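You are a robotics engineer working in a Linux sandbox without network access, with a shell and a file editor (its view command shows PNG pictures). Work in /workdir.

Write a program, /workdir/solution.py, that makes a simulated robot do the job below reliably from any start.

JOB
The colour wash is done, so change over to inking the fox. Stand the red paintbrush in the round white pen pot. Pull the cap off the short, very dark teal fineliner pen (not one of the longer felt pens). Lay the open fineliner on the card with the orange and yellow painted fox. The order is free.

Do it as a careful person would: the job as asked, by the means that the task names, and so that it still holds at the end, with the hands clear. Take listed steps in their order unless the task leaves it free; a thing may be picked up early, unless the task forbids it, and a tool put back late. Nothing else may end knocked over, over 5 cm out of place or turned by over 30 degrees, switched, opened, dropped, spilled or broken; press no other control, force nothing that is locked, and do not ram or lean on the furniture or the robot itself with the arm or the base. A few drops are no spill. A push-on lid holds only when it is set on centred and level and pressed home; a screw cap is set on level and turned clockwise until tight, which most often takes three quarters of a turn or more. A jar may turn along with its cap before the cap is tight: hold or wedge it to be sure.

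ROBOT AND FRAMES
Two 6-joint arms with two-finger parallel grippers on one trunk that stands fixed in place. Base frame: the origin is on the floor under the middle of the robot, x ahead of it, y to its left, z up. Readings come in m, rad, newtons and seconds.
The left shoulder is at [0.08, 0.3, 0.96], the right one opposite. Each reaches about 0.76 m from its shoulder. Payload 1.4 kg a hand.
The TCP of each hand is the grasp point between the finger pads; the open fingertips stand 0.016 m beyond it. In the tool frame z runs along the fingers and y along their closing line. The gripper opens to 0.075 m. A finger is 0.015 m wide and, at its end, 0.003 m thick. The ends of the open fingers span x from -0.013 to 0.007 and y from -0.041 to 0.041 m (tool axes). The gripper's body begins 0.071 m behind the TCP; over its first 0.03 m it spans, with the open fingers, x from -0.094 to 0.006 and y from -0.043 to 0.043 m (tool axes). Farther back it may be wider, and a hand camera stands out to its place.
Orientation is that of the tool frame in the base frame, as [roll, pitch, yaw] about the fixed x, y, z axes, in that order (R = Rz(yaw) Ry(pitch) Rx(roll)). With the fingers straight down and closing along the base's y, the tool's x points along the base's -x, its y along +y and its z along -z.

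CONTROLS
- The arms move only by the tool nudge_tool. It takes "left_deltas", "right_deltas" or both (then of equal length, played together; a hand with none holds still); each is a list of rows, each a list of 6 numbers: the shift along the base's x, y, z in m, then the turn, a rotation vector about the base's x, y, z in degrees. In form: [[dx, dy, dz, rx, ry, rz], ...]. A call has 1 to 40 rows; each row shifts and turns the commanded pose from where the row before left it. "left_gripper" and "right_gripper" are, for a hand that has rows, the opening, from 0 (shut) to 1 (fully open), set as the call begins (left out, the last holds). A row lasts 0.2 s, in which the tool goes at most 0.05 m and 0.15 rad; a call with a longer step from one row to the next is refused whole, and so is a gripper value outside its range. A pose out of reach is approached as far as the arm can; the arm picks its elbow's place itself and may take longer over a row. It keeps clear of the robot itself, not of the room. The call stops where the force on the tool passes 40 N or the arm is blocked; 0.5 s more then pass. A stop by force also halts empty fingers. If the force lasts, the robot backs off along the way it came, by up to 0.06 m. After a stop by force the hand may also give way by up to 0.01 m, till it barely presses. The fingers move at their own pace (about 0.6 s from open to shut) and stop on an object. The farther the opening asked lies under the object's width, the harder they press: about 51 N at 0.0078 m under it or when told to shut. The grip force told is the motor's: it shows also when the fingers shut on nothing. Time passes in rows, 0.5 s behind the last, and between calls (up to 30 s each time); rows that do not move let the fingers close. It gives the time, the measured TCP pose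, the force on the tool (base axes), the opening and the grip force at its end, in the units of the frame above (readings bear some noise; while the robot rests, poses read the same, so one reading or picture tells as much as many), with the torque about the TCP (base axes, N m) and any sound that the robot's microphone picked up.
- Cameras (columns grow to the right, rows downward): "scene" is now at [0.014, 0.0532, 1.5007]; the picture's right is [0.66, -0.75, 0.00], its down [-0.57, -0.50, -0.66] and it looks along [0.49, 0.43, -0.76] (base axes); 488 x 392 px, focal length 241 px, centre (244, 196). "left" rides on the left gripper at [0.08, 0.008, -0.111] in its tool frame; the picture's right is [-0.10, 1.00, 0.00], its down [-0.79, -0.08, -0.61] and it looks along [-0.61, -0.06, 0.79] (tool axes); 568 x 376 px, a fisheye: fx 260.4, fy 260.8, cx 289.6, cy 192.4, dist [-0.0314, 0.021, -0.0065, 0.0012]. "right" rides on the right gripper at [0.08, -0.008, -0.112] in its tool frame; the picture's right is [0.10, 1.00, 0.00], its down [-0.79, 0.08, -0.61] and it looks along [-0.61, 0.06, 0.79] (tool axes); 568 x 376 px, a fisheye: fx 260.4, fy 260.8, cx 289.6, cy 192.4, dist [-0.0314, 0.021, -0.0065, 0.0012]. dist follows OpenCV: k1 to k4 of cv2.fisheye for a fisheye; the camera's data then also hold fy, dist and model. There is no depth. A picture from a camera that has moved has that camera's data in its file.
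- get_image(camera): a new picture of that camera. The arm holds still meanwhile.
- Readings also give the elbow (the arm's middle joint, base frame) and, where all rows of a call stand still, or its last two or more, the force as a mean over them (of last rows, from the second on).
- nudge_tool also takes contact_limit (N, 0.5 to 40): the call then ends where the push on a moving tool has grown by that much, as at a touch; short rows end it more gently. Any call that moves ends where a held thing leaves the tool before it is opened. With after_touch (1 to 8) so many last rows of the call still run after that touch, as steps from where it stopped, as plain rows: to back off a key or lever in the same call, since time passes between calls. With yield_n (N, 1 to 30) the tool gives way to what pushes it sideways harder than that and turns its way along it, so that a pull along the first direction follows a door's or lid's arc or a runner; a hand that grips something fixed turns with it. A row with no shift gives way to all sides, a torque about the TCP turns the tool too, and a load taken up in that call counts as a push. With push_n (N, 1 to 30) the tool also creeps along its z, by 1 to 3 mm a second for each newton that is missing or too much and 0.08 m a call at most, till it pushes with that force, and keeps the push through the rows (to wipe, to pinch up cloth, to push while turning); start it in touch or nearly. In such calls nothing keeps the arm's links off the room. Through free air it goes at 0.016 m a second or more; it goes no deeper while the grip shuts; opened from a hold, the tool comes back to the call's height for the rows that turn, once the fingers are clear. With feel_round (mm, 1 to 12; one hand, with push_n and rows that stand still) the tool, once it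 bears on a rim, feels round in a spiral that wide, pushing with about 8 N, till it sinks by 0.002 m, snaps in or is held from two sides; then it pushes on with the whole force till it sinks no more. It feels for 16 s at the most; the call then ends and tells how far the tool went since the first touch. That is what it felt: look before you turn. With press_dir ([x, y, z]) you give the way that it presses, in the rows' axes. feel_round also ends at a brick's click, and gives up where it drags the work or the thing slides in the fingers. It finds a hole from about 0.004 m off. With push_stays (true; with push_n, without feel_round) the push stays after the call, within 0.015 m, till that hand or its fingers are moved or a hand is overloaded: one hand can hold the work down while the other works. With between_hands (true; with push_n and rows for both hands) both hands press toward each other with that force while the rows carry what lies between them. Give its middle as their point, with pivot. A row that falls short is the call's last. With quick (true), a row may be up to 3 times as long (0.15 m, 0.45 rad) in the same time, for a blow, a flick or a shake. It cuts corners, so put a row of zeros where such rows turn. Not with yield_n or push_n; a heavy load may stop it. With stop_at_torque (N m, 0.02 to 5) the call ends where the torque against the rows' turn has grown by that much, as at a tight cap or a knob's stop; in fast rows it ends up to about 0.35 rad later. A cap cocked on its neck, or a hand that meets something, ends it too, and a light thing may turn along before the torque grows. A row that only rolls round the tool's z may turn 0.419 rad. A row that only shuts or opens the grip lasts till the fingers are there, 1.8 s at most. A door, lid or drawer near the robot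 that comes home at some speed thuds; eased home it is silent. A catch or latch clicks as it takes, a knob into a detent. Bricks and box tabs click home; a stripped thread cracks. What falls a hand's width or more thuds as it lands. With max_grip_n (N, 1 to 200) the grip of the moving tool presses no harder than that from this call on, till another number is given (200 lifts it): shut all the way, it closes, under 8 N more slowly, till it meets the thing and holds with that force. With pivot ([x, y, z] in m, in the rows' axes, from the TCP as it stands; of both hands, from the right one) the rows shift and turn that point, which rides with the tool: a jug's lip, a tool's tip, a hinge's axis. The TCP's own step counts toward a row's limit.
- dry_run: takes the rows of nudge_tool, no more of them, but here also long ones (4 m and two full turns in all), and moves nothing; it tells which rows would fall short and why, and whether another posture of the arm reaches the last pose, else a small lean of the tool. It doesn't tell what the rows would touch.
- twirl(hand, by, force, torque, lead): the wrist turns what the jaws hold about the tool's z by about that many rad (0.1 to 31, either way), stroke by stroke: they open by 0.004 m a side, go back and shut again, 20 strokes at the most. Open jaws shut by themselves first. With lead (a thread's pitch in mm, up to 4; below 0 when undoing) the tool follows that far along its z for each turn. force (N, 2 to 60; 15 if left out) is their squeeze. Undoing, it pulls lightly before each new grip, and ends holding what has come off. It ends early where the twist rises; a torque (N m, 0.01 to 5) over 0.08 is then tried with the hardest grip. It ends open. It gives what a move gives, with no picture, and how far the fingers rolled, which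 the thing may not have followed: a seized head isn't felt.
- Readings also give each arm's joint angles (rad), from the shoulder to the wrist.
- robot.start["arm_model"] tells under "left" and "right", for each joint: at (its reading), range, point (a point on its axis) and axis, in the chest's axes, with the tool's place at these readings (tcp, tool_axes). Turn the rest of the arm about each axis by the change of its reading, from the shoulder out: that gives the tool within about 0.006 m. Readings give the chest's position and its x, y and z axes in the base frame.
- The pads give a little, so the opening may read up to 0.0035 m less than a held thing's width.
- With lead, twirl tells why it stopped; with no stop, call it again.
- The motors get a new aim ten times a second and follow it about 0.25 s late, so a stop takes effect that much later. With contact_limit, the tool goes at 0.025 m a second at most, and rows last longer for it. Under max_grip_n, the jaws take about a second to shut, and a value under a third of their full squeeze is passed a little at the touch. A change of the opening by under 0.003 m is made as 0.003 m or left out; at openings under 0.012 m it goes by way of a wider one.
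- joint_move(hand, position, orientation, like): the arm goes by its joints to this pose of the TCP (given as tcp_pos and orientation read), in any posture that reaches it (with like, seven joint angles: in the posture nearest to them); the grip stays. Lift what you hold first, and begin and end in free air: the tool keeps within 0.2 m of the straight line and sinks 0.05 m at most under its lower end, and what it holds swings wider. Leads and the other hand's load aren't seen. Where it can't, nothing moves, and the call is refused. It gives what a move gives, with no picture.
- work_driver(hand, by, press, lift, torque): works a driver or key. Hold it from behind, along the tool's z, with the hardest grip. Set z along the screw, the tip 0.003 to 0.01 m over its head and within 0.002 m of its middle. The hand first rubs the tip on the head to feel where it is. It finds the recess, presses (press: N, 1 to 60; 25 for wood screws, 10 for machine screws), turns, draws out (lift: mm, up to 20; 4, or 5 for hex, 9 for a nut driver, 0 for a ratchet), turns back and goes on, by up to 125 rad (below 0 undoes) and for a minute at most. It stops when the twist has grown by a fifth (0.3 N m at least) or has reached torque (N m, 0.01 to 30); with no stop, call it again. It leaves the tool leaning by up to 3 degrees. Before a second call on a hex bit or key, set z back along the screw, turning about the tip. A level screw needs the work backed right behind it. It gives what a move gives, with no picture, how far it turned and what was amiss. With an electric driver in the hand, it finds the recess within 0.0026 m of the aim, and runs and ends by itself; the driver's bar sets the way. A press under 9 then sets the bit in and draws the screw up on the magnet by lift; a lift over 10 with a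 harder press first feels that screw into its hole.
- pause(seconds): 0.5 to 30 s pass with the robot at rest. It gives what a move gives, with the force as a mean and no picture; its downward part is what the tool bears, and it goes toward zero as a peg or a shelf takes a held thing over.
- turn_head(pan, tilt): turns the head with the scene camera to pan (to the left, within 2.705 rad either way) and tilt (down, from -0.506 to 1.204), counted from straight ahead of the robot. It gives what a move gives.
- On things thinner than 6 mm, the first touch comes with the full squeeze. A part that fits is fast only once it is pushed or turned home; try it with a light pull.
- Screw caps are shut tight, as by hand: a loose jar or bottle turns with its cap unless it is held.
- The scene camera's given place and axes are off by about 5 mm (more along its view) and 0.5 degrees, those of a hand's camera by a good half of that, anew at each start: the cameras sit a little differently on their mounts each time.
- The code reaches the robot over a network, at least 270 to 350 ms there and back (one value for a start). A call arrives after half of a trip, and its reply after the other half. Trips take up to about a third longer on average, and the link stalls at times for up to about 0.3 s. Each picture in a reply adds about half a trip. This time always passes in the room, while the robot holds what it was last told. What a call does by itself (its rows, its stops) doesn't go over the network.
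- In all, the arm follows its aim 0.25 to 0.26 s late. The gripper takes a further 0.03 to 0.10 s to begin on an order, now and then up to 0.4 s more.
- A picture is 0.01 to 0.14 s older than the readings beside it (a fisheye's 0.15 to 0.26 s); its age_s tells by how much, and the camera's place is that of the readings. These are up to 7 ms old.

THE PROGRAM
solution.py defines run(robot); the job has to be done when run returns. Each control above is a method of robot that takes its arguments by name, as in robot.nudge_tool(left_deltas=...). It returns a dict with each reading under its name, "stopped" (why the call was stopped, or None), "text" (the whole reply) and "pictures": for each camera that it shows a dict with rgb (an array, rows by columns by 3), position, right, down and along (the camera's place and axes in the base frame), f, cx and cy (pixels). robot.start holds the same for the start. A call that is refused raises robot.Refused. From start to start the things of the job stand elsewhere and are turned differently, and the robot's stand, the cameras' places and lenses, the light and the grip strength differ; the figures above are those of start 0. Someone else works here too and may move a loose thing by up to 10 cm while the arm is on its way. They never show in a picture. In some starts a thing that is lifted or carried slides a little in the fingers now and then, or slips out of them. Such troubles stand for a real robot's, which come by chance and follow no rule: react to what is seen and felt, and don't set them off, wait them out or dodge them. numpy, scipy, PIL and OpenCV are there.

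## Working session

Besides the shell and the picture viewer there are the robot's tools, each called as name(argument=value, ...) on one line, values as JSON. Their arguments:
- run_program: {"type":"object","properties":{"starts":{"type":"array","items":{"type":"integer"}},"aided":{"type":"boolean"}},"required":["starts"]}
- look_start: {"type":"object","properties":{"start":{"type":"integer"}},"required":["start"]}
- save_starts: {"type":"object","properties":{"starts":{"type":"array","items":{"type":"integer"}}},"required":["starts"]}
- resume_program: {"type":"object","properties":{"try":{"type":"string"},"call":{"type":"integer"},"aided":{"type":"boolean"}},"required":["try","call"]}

Start 0 reads:
t: 0.0
left_tcp_pos: [0.3983, 0.2998, 0.8855]
left_orientation: [3.135, 0.005, 3.133]
left_contact_force: [0.9, 0.5, 0.0]
left_torque: [0.0, 0.01, -0.01]
left_grip_width: 0.0752
left_finger_force: 0.0
left_joint angles: [0.005, 0.466, 0.0, 1.627, 1.044, 1.578, -0.005]
left_elbow: [0.1988, 0.299, 1.1959]
right_tcp_pos: [0.3985, -0.3018, 0.8843]
right_orientation: [-3.135, 0.005, -3.138]
right_contact_force: [0.4, 0.5, -0.6]
right_torque: [0.02, 0.01, -0.03]
right_grip_width: 0.0752
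right_finger_force: 0.0
right_joint angles: [0.0, 0.468, 0.0, 1.627, 1.04, 1.578, -0.005]
right_elbow: [0.1989, -0.3002, 1.1961]
chest position: [-0.0001, 0.0, 0.9599]
chest axes: [[1.0, 0.0, 0.0], [0.0, 1.0, 0.0], [0.0, 0.0, 1.0]]
head pan, tilt: [0.726, 0.857]
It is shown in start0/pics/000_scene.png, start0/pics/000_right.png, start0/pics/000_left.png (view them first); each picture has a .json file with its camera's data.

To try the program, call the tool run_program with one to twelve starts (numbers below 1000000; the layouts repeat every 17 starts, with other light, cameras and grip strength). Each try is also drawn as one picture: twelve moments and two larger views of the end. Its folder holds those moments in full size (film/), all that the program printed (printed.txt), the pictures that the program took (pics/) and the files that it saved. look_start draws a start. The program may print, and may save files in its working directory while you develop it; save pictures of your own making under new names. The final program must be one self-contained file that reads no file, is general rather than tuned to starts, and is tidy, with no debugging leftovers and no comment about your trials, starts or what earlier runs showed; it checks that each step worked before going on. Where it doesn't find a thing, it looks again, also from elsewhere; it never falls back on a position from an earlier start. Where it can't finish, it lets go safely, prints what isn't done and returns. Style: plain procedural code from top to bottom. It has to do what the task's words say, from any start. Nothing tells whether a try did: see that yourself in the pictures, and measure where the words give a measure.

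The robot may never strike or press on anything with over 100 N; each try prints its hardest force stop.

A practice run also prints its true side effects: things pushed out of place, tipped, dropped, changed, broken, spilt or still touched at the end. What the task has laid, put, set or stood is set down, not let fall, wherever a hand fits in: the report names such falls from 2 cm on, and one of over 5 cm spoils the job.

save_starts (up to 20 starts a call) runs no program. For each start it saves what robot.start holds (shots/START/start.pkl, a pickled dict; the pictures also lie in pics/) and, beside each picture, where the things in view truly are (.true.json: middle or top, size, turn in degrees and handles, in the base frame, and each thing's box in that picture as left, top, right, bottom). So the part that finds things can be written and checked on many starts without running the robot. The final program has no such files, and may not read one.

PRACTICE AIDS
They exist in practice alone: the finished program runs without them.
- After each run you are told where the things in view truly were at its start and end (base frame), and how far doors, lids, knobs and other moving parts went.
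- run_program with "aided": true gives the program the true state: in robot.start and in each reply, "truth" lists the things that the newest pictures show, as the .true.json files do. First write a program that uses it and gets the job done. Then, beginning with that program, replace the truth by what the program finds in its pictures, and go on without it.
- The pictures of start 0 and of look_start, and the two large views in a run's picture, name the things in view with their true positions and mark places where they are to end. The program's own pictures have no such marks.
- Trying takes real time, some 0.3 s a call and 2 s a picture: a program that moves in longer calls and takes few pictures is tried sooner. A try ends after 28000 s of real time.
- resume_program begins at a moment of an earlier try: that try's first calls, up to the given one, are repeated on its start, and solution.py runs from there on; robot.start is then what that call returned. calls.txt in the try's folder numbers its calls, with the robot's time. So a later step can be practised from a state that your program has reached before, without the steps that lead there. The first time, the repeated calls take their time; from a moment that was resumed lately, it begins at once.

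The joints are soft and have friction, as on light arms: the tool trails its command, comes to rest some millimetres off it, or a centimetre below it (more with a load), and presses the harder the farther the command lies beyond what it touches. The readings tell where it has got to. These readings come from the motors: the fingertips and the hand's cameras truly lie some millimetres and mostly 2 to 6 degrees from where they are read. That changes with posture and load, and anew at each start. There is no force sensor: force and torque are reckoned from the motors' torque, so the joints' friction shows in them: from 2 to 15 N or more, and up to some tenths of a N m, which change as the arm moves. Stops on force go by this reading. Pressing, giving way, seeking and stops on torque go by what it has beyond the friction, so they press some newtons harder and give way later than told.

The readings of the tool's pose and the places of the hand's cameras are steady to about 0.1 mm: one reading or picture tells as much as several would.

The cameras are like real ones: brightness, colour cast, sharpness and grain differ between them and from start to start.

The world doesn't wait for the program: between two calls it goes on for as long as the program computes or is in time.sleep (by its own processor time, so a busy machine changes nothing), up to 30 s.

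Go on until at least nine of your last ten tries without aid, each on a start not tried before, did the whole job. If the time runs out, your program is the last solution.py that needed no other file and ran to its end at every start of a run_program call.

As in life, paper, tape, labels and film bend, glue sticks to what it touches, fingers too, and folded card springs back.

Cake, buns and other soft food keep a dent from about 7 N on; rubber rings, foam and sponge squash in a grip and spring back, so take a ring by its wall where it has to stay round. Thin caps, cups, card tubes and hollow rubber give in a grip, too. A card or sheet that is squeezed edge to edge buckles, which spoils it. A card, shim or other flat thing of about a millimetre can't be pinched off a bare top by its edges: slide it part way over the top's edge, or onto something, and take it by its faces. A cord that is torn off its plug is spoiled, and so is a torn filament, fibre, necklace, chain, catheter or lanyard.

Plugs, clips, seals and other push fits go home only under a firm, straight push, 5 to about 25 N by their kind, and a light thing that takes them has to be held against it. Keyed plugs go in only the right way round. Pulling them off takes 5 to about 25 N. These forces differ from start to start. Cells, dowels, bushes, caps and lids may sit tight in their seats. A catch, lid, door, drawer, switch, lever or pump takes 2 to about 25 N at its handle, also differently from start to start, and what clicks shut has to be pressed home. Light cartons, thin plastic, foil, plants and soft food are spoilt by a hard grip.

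```bash
cd /workdir; ls -laR . | head -50; cat start0/pics/*.json; nproc; free -g; python3 -c "import cv2, scipy, numpy; print(cv2.__version__, scipy.__version__, numpy.__version__)"; pip list 2>/dev/null
```

```text
.:
total 16
drwxr-xr-x  4 agent agent 4096 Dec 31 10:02 .
drwxr-xr-x 22 root  root  4096 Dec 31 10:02 ..
drwxr-xr-x  2 agent agent 4096 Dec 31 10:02 pics
drwxr-xr-x  3 agent agent 4096 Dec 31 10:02 start0

./pics:
total 8
drwxr-xr-x 2 agent agent 4096 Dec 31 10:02 .
drwxr-xr-x 4 agent agent 4096 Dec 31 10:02 ..

./start0:
total 12
drwxr-xr-x 3 agent agent 4096 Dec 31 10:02 .
drwxr-xr-x 4 agent agent 4096 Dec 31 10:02 ..
drwxr-xr-x 2 agent agent 4096 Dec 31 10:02 pics

./start0/pics:
total 928
drwxr-xr-x 2 agent agent   4096 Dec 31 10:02 .
drwxr-xr-x 3 agent agent   4096 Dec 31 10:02 ..
-rw-r--r-- 1 agent agent    275 Jan  1  1970 000_left.json
-rw-r--r-- 1 agent agent 343352 Jan  1  1970 000_left.png
-rw-r--r-- 1 agent agent    274 Jan  1  1970 000_right.json
-rw-r--r-- 1 agent agent 291197 Jan  1  1970 000_right.png
-rw-r--r-- 1 agent agent    196 Jan  1  1970 000_scene.json
-rw-r--r-- 1 agent agent 290028 Jan  1  1970 000_scene.png
{"position": [0.3163, 0.3077, 0.9967], "right": [0.1067, 0.9942, 0.0083], "down": [0.7826, -0.0891, 0.6161], "along": [0.6133, -0.0593, -0.7876], "f": 260.4, "cx": 289.6, "cy": 192.4, "fy": 260.8, "dist": [-0.0314, 0.021, -0.0065, 0.0012], "model": "fisheye", "age_s": 0.175}{"position": [0.3165, -0.3083, 0.9955], "right": [-0.1018, 0.9948, -0.0073], "down": [0.7836, 0.0846, 0.6156], "along": [0.613, 0.0569, -0.788], "f": 260.4, "cx": 289.6, "cy": 192.4, "fy": 260.8, "dist": [-0.0314, 0.021, -0.0065, 0.0012], "model": "fisheye", "age_s": 0.208}{"position": [0.014, 0.0532, 1.5007], "right": [0.6635, -0.7482, 0.0], "down": [-0.5653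, -0.5013, -0.655], "along": [0.4901, 0.4346, -0.7556], "f": 241.4, "cx": 244.0, "cy": 196.0, "age_s": 0.036}2
               total        used        free      shared  buff/cache   available
Mem:               3           0           3           0           0           3
Swap:              0           0           0
4.12.0 1.16.1 2.3.5
```

View /workdir/start0/pics/000_scene.png

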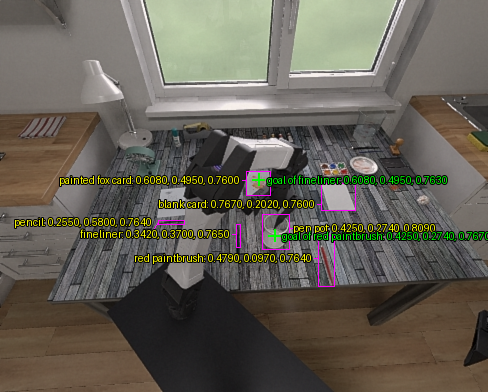

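View /workdir/start0/pics/000_right.png

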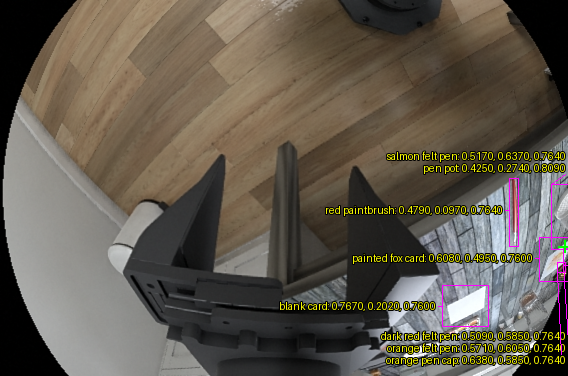

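View /workdir/start0/pics/000_left.png

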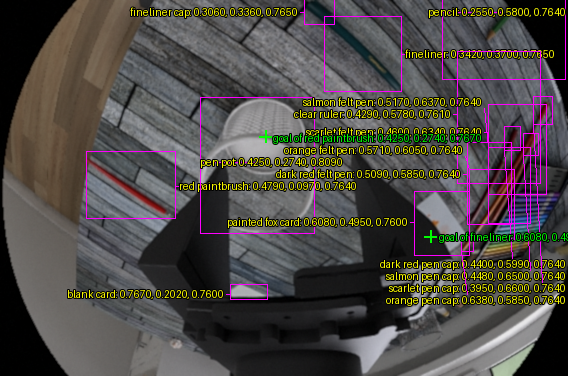

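save_starts(starts=[0,1,2,3,4,5,6,7,8,9,10,11,12,13,14,15,16])

```text
shots/0: start.pkl, pics/000_scene.true.json, pics/000_right.true.json, pics/000_left.true.json
shots/1: start.pkl, pics/000_scene.true.json, pics/000_right.true.json, pics/000_left.true.json
shots/2: start.pkl, pics/000_scene.true.json, pics/000_right.true.json, pics/000_left.true.json
shots/3: start.pkl, pics/000_scene.true.json, pics/000_right.true.json, pics/000_left.true.json
shots/4: start.pkl, pics/000_scene.true.json, pics/000_right.true.json, pics/000_left.true.json
shots/5: start.pkl, pics/000_scene.true.json, pics/000_right.true.json, pics/000_left.true.json
shots/6: start.pkl, pics/000_scene.true.json, pics/000_right.true.json, pics/000_left.true.json
shots/7: start.pkl, pics/000_scene.true.json, pics/000_right.true.json, pics/000_left.true.json
shots/8: start.pkl, pics/000_scene.true.json, pics/000_right.true.json, pics/000_left.true.json
shots/9: start.pkl, pics/000_scene.true.json, pics/000_right.true.json, pics/000_left.true.json
shots/10: start.pkl, pics/000_scene.true.json, pics/000_right.true.json, pics/000_left.true.json
shots/11: start.pkl, pics/000_scene.true.json, pics/000_right.true.json, pics/000_left.true.json
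shots/12: start.pkl, pics/000_scene.true.json, pics/000_right.true.json, pics/000_left.true.json
shots/13: start.pkl, pics/000_scene.true.json, pics/000_right.true.json, pics/000_left.true.json
shots/14: start.pkl, pics/000_scene.true.json, pics/000_right.true.json, pics/000_left.true.json
shots/15: start.pkl, pics/000_scene.true.json, pics/000_right.true.json, pics/000_left.true.json
shots/16: start.pkl, pics/000_scene.true.json, pics/000_right.true.json, pics/000_left.true.json
```

```bash
cd /workdir; ls -R . | head -60
```

```text
.:
pics
shots
start0

./pics:

./shots:
0
1
10
11
12
13
14
15
16
2
3
4
5
6
7
8
9

./shots/0:
pics
start.pkl

./shots/0/pics:
000_left.json
000_left.png
000_left.true.json
000_right.json
000_right.png
000_right.true.json
000_scene.json
000_scene.png
000_scene.true.json

./shots/1:
pics
start.pkl

./shots/1/pics:
000_left.json
000_left.png
000_left.true.json
000_right.json
000_right.png
000_right.true.json
000_scene.json
000_scene.png
000_scene.true.json

./shots/10:
pics
start.pkl
```

```bash
cd /workdir; cat shots/0/pics/000_scene.true.json; echo; cat shots/0/pics/000_left.true.json; echo; python3 -c "
import pickle
s=pickle.load(open('shots/0/start.pkl','rb'))
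for k,v in s.items():
    if k!='pictures': print(k,':',v)
for k,v in s['pictures'].items():
    print(k,{a:(b if a!='rgb' else b.shape) for a,b in v.items()})
"
```

```text
{"time_s": 0.0, "things": [{"name": "red paintbrush", "centre": [0.479, 0.097, 0.764], "size": [0.009, 0.009, 0.184], "yaw": -45.0, "tilt": 91, "foot_top_z": [0.758, 0.77], "box": [318, 235, 334, 286]}, {"name": "pen pot", "centre": [0.425, 0.274, 0.809], "size": [0.08, 0.08, 0.098], "yaw": -20.0, "tilt": 0, "foot_top_z": [0.76, 0.858], "box": [262, 214, 289, 249]}, {"name": "fineliner", "centre": [0.342, 0.37, 0.765], "size": [0.01, 0.01, 0.112], "yaw": -45.0, "tilt": 90, "foot_top_z": [0.76, 0.77], "box": [236, 224, 240, 247]}, {"name": "painted fox card", "centre": [0.608, 0.495, 0.76], "size": [0.105, 0.148, 0.0], "yaw": -47.0, "tilt": 0, "foot_top_z": [0.76, 0.76], "box": [246, 171, 270, 195]}, {"name": "fineliner cap", "centre": [0.306, 0.336, 0.765], "size": [0.012, 0.01, 0.023], "yaw": -45.0, "tilt": 90, "foot_top_z": [0.76, 0.77]}, {"name": "clear ruler", "centre": [0.429, 0.578, 0.761], "size": [0.16, 0.021, 0.002], "yaw": -15.0, "tilt": 0, "foot_top_z": [0.76, 0.762]}, {"name": "dark red pen cap", "centre": [0.44, 0.599, 0.764], "size": [0.008, 0.008, 0.029], "yaw": -101.0, "tilt": 90, "foot_top_z": [0.76, 0.768]}, {"name": "dark red felt pen", "centre": [0.509, 0.585, 0.764], "size": [0.008, 0.008, 0.157], "yaw": -101.0, "tilt": 90, "foot_top_z": [0.76, 0.768]}, {"name": "pencil", "centre": [0.255, 0.58, 0.764], "size": [0.172, 0.008, 0.008], "yaw": -42.0, "tilt": 0, "foot_top_z": [0.76, 0.768], "box": [158, 220, 184, 224]}, {"name": "scarlet felt pen", "centre": [0.46, 0.634, 0.764], "size": [0.008, 0.008, 0.157], "yaw": -112.0, "tilt": 90, "foot_top_z": [0.76, 0.768]}, {"name": "orange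 felt pen", "centre": [0.571, 0.605, 0.764], "size": [0.008, 0.008, 0.157], "yaw": 73.0, "tilt": 90, "foot_top_z": [0.76, 0.768]}, {"name": "salmon pen cap", "centre": [0.448, 0.65, 0.764], "size": [0.008, 0.008, 0.029], "yaw": -100.0, "tilt": 90, "foot_top_z": [0.76, 0.768]}, {"name": "salmon felt pen", "centre": [0.517, 0.637, 0.764], "size": [0.008, 0.008, 0.157], "yaw": -100.0, "tilt": 90, "foot_top_z": [0.76, 0.768]}, {"name": "scarlet pen cap", "centre": [0.395, 0.66, 0.764], "size": [0.008, 0.008, 0.029], "yaw": -112.0, "tilt": 90, "foot_top_z": [0.76, 0.768]}, {"name": "orange pen cap", "centre": [0.638, 0.585, 0.764], "size": [0.008, 0.008, 0.029], "yaw": 73.0, "tilt": 90, "foot_top_z": [0.76, 0.768]}, {"name": "blank card", "centre": [0.767, 0.202, 0.76], "size": [0.105, 0.148, 0.0], "yaw": -48.0, "tilt": 0, "foot_top_z": [0.76, 0.76], "box": [321, 183, 355, 210]}]}
{"time_s": 0.0, "things": [{"name": "red paintbrush", "centre": [0.479, 0.097, 0.764], "size": [0.009, 0.009, 0.184], "yaw": -45.0, "tilt": 91, "foot_top_z": [0.758, 0.77], "box": [86, 151, 175, 218]}, {"name": "pen pot", "centre": [0.425, 0.274, 0.809], "size": [0.08, 0.08, 0.098], "yaw": -20.0, "tilt": 0, "foot_top_z": [0.76, 0.858], "box": [200, 97, 314, 233]}, {"name": "fineliner", "centre": [0.342, 0.37, 0.765], "size": [0.01, 0.01, 0.112], "yaw": -45.0, "tilt": 90, "foot_top_z": [0.76, 0.77], "box": [324, 16, 401, 91]}, {"name": "painted fox card", "centre": [0.608, 0.495, 0.76], "size": [0.105, 0.148, 0.0], "yaw": -47.0, "tilt": 0, "foot_top_z": [0.76, 0.76], "box": [414, 191, 469, 255]}, {"name": "fineliner cap", "centre": [0.306, 0.336, 0.765], "size": [0.012, 0.01, 0.023], "yaw": -45.0, "tilt": 90, "foot_top_z": [0.76, 0.77], "box": [304, -1, 334, 24]}, {"name": "clear ruler", "centre": [0.429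, 0.578, 0.761], "size": [0.16, 0.021, 0.002], "yaw": -15.0, "tilt": 0, "foot_top_z": [0.76, 0.762], "box": [457, 51, 540, 183]}, {"name": "dark red pen cap", "centre": [0.44, 0.599, 0.764], "size": [0.008, 0.008, 0.029], "yaw": -101.0, "tilt": 90, "foot_top_z": [0.76, 0.768], "box": [504, 126, 520, 150]}, {"name": "dark red felt pen", "centre": [0.509, 0.585, 0.764], "size": [0.008, 0.008, 0.157], "yaw": -101.0, "tilt": 90, "foot_top_z": [0.76, 0.768], "box": [467, 142, 511, 224]}, {"name": "pencil", "centre": [0.255, 0.58, 0.764], "size": [0.172, 0.008, 0.008], "yaw": -42.0, "tilt": 0, "foot_top_z": [0.76, 0.768], "box": [442, -58, 565, 79]}, {"name": "scarlet felt pen", "centre": [0.46, 0.634, 0.764], "size": [0.008, 0.008, 0.157], "yaw": -112.0, "tilt": 90, "foot_top_z": [0.76, 0.768], "box": [488, 104, 546, 194]}, {"name": "orange felt pen", "centre": [0.571, 0.605, 0.764], "size": [0.008, 0.008, 0.157], "yaw": 73.0, "tilt": 90, "foot_top_z": [0.76, 0.768], "box": [469, 169, 514, 239]}, {"name": "salmon pen cap", "centre": [0.448, 0.65, 0.764], "size": [0.008, 0.008, 0.029], "yaw": -100.0, "tilt": 90, "foot_top_z": [0.76, 0.768], "box": [523, 133, 538, 155]}, {"name": "salmon felt pen", "centre": [0.517, 0.637, 0.764], "size": [0.008, 0.008, 0.157], "yaw": -100.0, "tilt": 90, "foot_top_z": [0.76, 0.768], "box": [488, 147, 530, 223]}, {"name": "scarlet pen cap", "centre": [0.395, 0.66, 0.764], "size": [0.008, 0.008, 0.029], "yaw": -112.0, "tilt": 90, "foot_top_z": [0.76, 0.768], "box": [533, 96, 552, 124]}, {"name": "orange pen cap", "centre": [0.638, 0.585, 0.764], "size": [0.008, 0.008, 0.029], "yaw": 73.0, "tilt": 90, "foot_top_z": [0.76, 0.768], "box": [461, 236, 473, 251]}, {"name": "blank card", "centre": [0.767, 0.202, 0.76], "size": [0.105, 0.148, 0.0], "yaw":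 -48.0, "tilt": 0, "foot_top_z": [0.76, 0.76], "box": [230, 284, 267, 299]}]}
stopped : None
text : t: 0.0
left_tcp_pos: [0.3983, 0.2998, 0.8855]
left_orientation: [3.135, 0.005, 3.133]
left_contact_force: [0.9, 0.5, 0.0]
left_torque: [0.0, 0.01, -0.01]
left_grip_width: 0.0752
left_finger_force: 0.0
left_joint angles: [0.005, 0.466, 0.0, 1.627, 1.044, 1.578, -0.005]
left_elbow: [0.1988, 0.299, 1.1959]
right_tcp_pos: [0.3985, -0.3018, 0.8843]
right_orientation: [-3.135, 0.005, -3.138]
right_contact_force: [0.4, 0.5, -0.6]
right_torque: [0.02, 0.01, -0.03]
right_grip_width: 0.0752
right_finger_force: 0.0
right_joint angles: [0.0, 0.468, 0.0, 1.627, 1.04, 1.578, -0.005]
right_elbow: [0.1989, -0.3002, 1.1961]
chest position: [-0.0001, 0.0, 0.9599]
chest axes: [[1.0, 0.0, 0.0], [0.0, 1.0, 0.0], [0.0, 0.0, 1.0]]
head pan, tilt: [0.726, 0.857]
t : 0.0
left_tcp_pos : [0.3983, 0.2998, 0.8855]
left_orientation : [3.135, 0.005, 3.133]
left_contact_force : [0.9, 0.5, 0.0]
left_torque : [0.0, 0.01, -0.01]
left_grip_width : 0.0752
left_finger_force : 0.0
left_joint angles : [0.005, 0.466, 0.0, 1.627, 1.044, 1.578, -0.005]
left_elbow : [0.1988, 0.299, 1.1959]
right_tcp_pos : [0.3985, -0.3018, 0.8843]
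right_orientation : [-3.135, 0.005, -3.138]
right_contact_force : [0.4, 0.5, -0.6]
right_torque : [0.02, 0.01, -0.03]
right_grip_width : 0.0752
right_finger_force : 0.0
right_joint angles : [0.0, 0.468, 0.0, 1.627, 1.04, 1.578, -0.005]
right_elbow : [0.1989, -0.3002, 1.1961]
chest position : [-0.0001, 0.0, 0.9599]
chest axes : [[1.0, 0.0, 0.0], [0.0, 1.0, 0.0], [0.0, 0.0, 1.0]]
head pan, tilt : [0.726, 0.857]
arm_model : {'left': {'at': [0.00489, 0.46583, 0.0, 1.6263, 1.04336, 1.57813, -0.00471], 'range': [[-2.58309, 3.01942], [-1.53589, 2.05949], [0.0, 0.0], [0.03491, 3.05433], [-1.53589, 1.53589], [0.03491, 3.10669], [-2.05949, 2.05949]], 'point': [[0.06, 0.3, -0.0409], [0.08, 0.2999, 0.0], [0.08, 0.2999, 0.0], [0.1986, 0.2993, 0.2359], [0.4409, 0.2981, 0.1659], [0.4808, 0.298, 0.0921], [0.4416, 0.2984, 0.0566]], 'axis': [[0.0, 0.0, -1.0], [0.0048, 1.0, 0.0], [0.0, 0.0, 0.0], [0.0048, 1.0, 0.0], [0.0048, 1.0, 0.0], [1.0, -0.0048, 0.0061], [-0.0061, -0.0073, 1.0]], 'slides': [False, False, False, False, False, False, False], 'tcp': [0.3984, 0.2998, -0.0747], 'tool_axes': [[-0.9999, 0.0095, -0.006], [0.0094, 0.9999, 0.0074], [0.0061, 0.0073, -1.0]]}, 'right': {'at': [-0.00087, 0.46792, 0.0, 1.62752, 1.04109, 1.5783, -0.00506], 'range': [[-2.58309, 3.01942], [-1.53589, 2.05949], [0.0, 0.0], [0.03491, 3.05433], [-1.53589, 1.53589], [0.03491, 3.10669], [-2.05949, 2.05949]], 'point': [[0.06, -0.3, -0.0409], [0.08, -0.3, 0.0], [0.08, -0.3, 0.0], [0.1991, -0.3001, 0.2356], [0.4412, -0.3003, 0.1649], [0.4811, -0.3004, 0.0911], [0.4417, -0.3006, 0.0556]], 'axis': [[0.0, 0.0, 1.0], [0.0008, 1.0, 0.0], [0.0, 0.0, 0.0], [0.0008, 1.0, 0.0], [0.0008, 1.0, 0.0], [-1.0, 0.0008, -0.0052], [0.0052, -0.0075, -1.0]], 'slides': [False, False, False, False, False, False, False], 'tcp': [0.3984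, -0.3018, -0.0757], 'tool_axes': [[-1.0, -0.0042, -0.0052], [-0.0042, 1.0, -0.0075], [0.0052, -0.0075, -1.0]]}}
scene {'position': array([0.014 , 0.0532, 1.5007]), 'right': array([ 0.6635, -0.7482,  0.    ]), 'down': array([-0.5653, -0.5013, -0.655 ]), 'along': array([ 0.4901,  0.4346, -0.7556]), 'f': 241.4, 'cx': 244.0, 'cy': 196.0, 'age_s': 0.036, 'rgb': (392, 488, 3)}
right {'position': array([ 0.3165, -0.3083,  0.9955]), 'right': array([-0.1018,  0.9948, -0.0073]), 'down': array([0.7836, 0.0846, 0.6156]), 'along': array([ 0.613 ,  0.0569, -0.788 ]), 'f': 260.4, 'cx': 289.6, 'cy': 192.4, 'fy': 260.8, 'dist': array([-0.0314,  0.021 , -0.0065,  0.0012]), 'model': 'fisheye', 'age_s': 0.208, 'rgb': (376, 568, 3)}
left {'position': array([0.3163, 0.3077, 0.9967]), 'right': array([0.1067, 0.9942, 0.0083]), 'down': array([ 0.7826, -0.0891,  0.6161]), 'along': array([ 0.6133, -0.0593, -0.7876]), 'f': 260.4, 'cx': 289.6, 'cy': 192.4, 'fy': 260.8, 'dist': array([-0.0314,  0.021 , -0.0065,  0.0012]), 'model': 'fisheye', 'age_s': 0.175, 'rgb': (376, 568, 3)}
```

```bash
cd /workdir; mkdir -p tmp; python3 -c "
import cv2, numpy as np
for k in range(3):
    ims=[]
    for i in range(6*k,6*k+6):
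        if i<17:
            im=cv2.imread(f'shots/{i}/pics/000_scene.png'); 
            im=cv2.resize(im,(650,522),interpolation=cv2.INTER_CUBIC)
            cv2.putText(im,str(i),(5,25),0,0.9,(0,255,255),2)
        else: im=np.zeros_like(ims[0])
        ims.append(im)
    cv2.imwrite(f'tmp/m{k}.png',np.vstack([np.hstack(ims[:3]),np.hstack(ims[3:])]))
"
```

```text
(no output)
```

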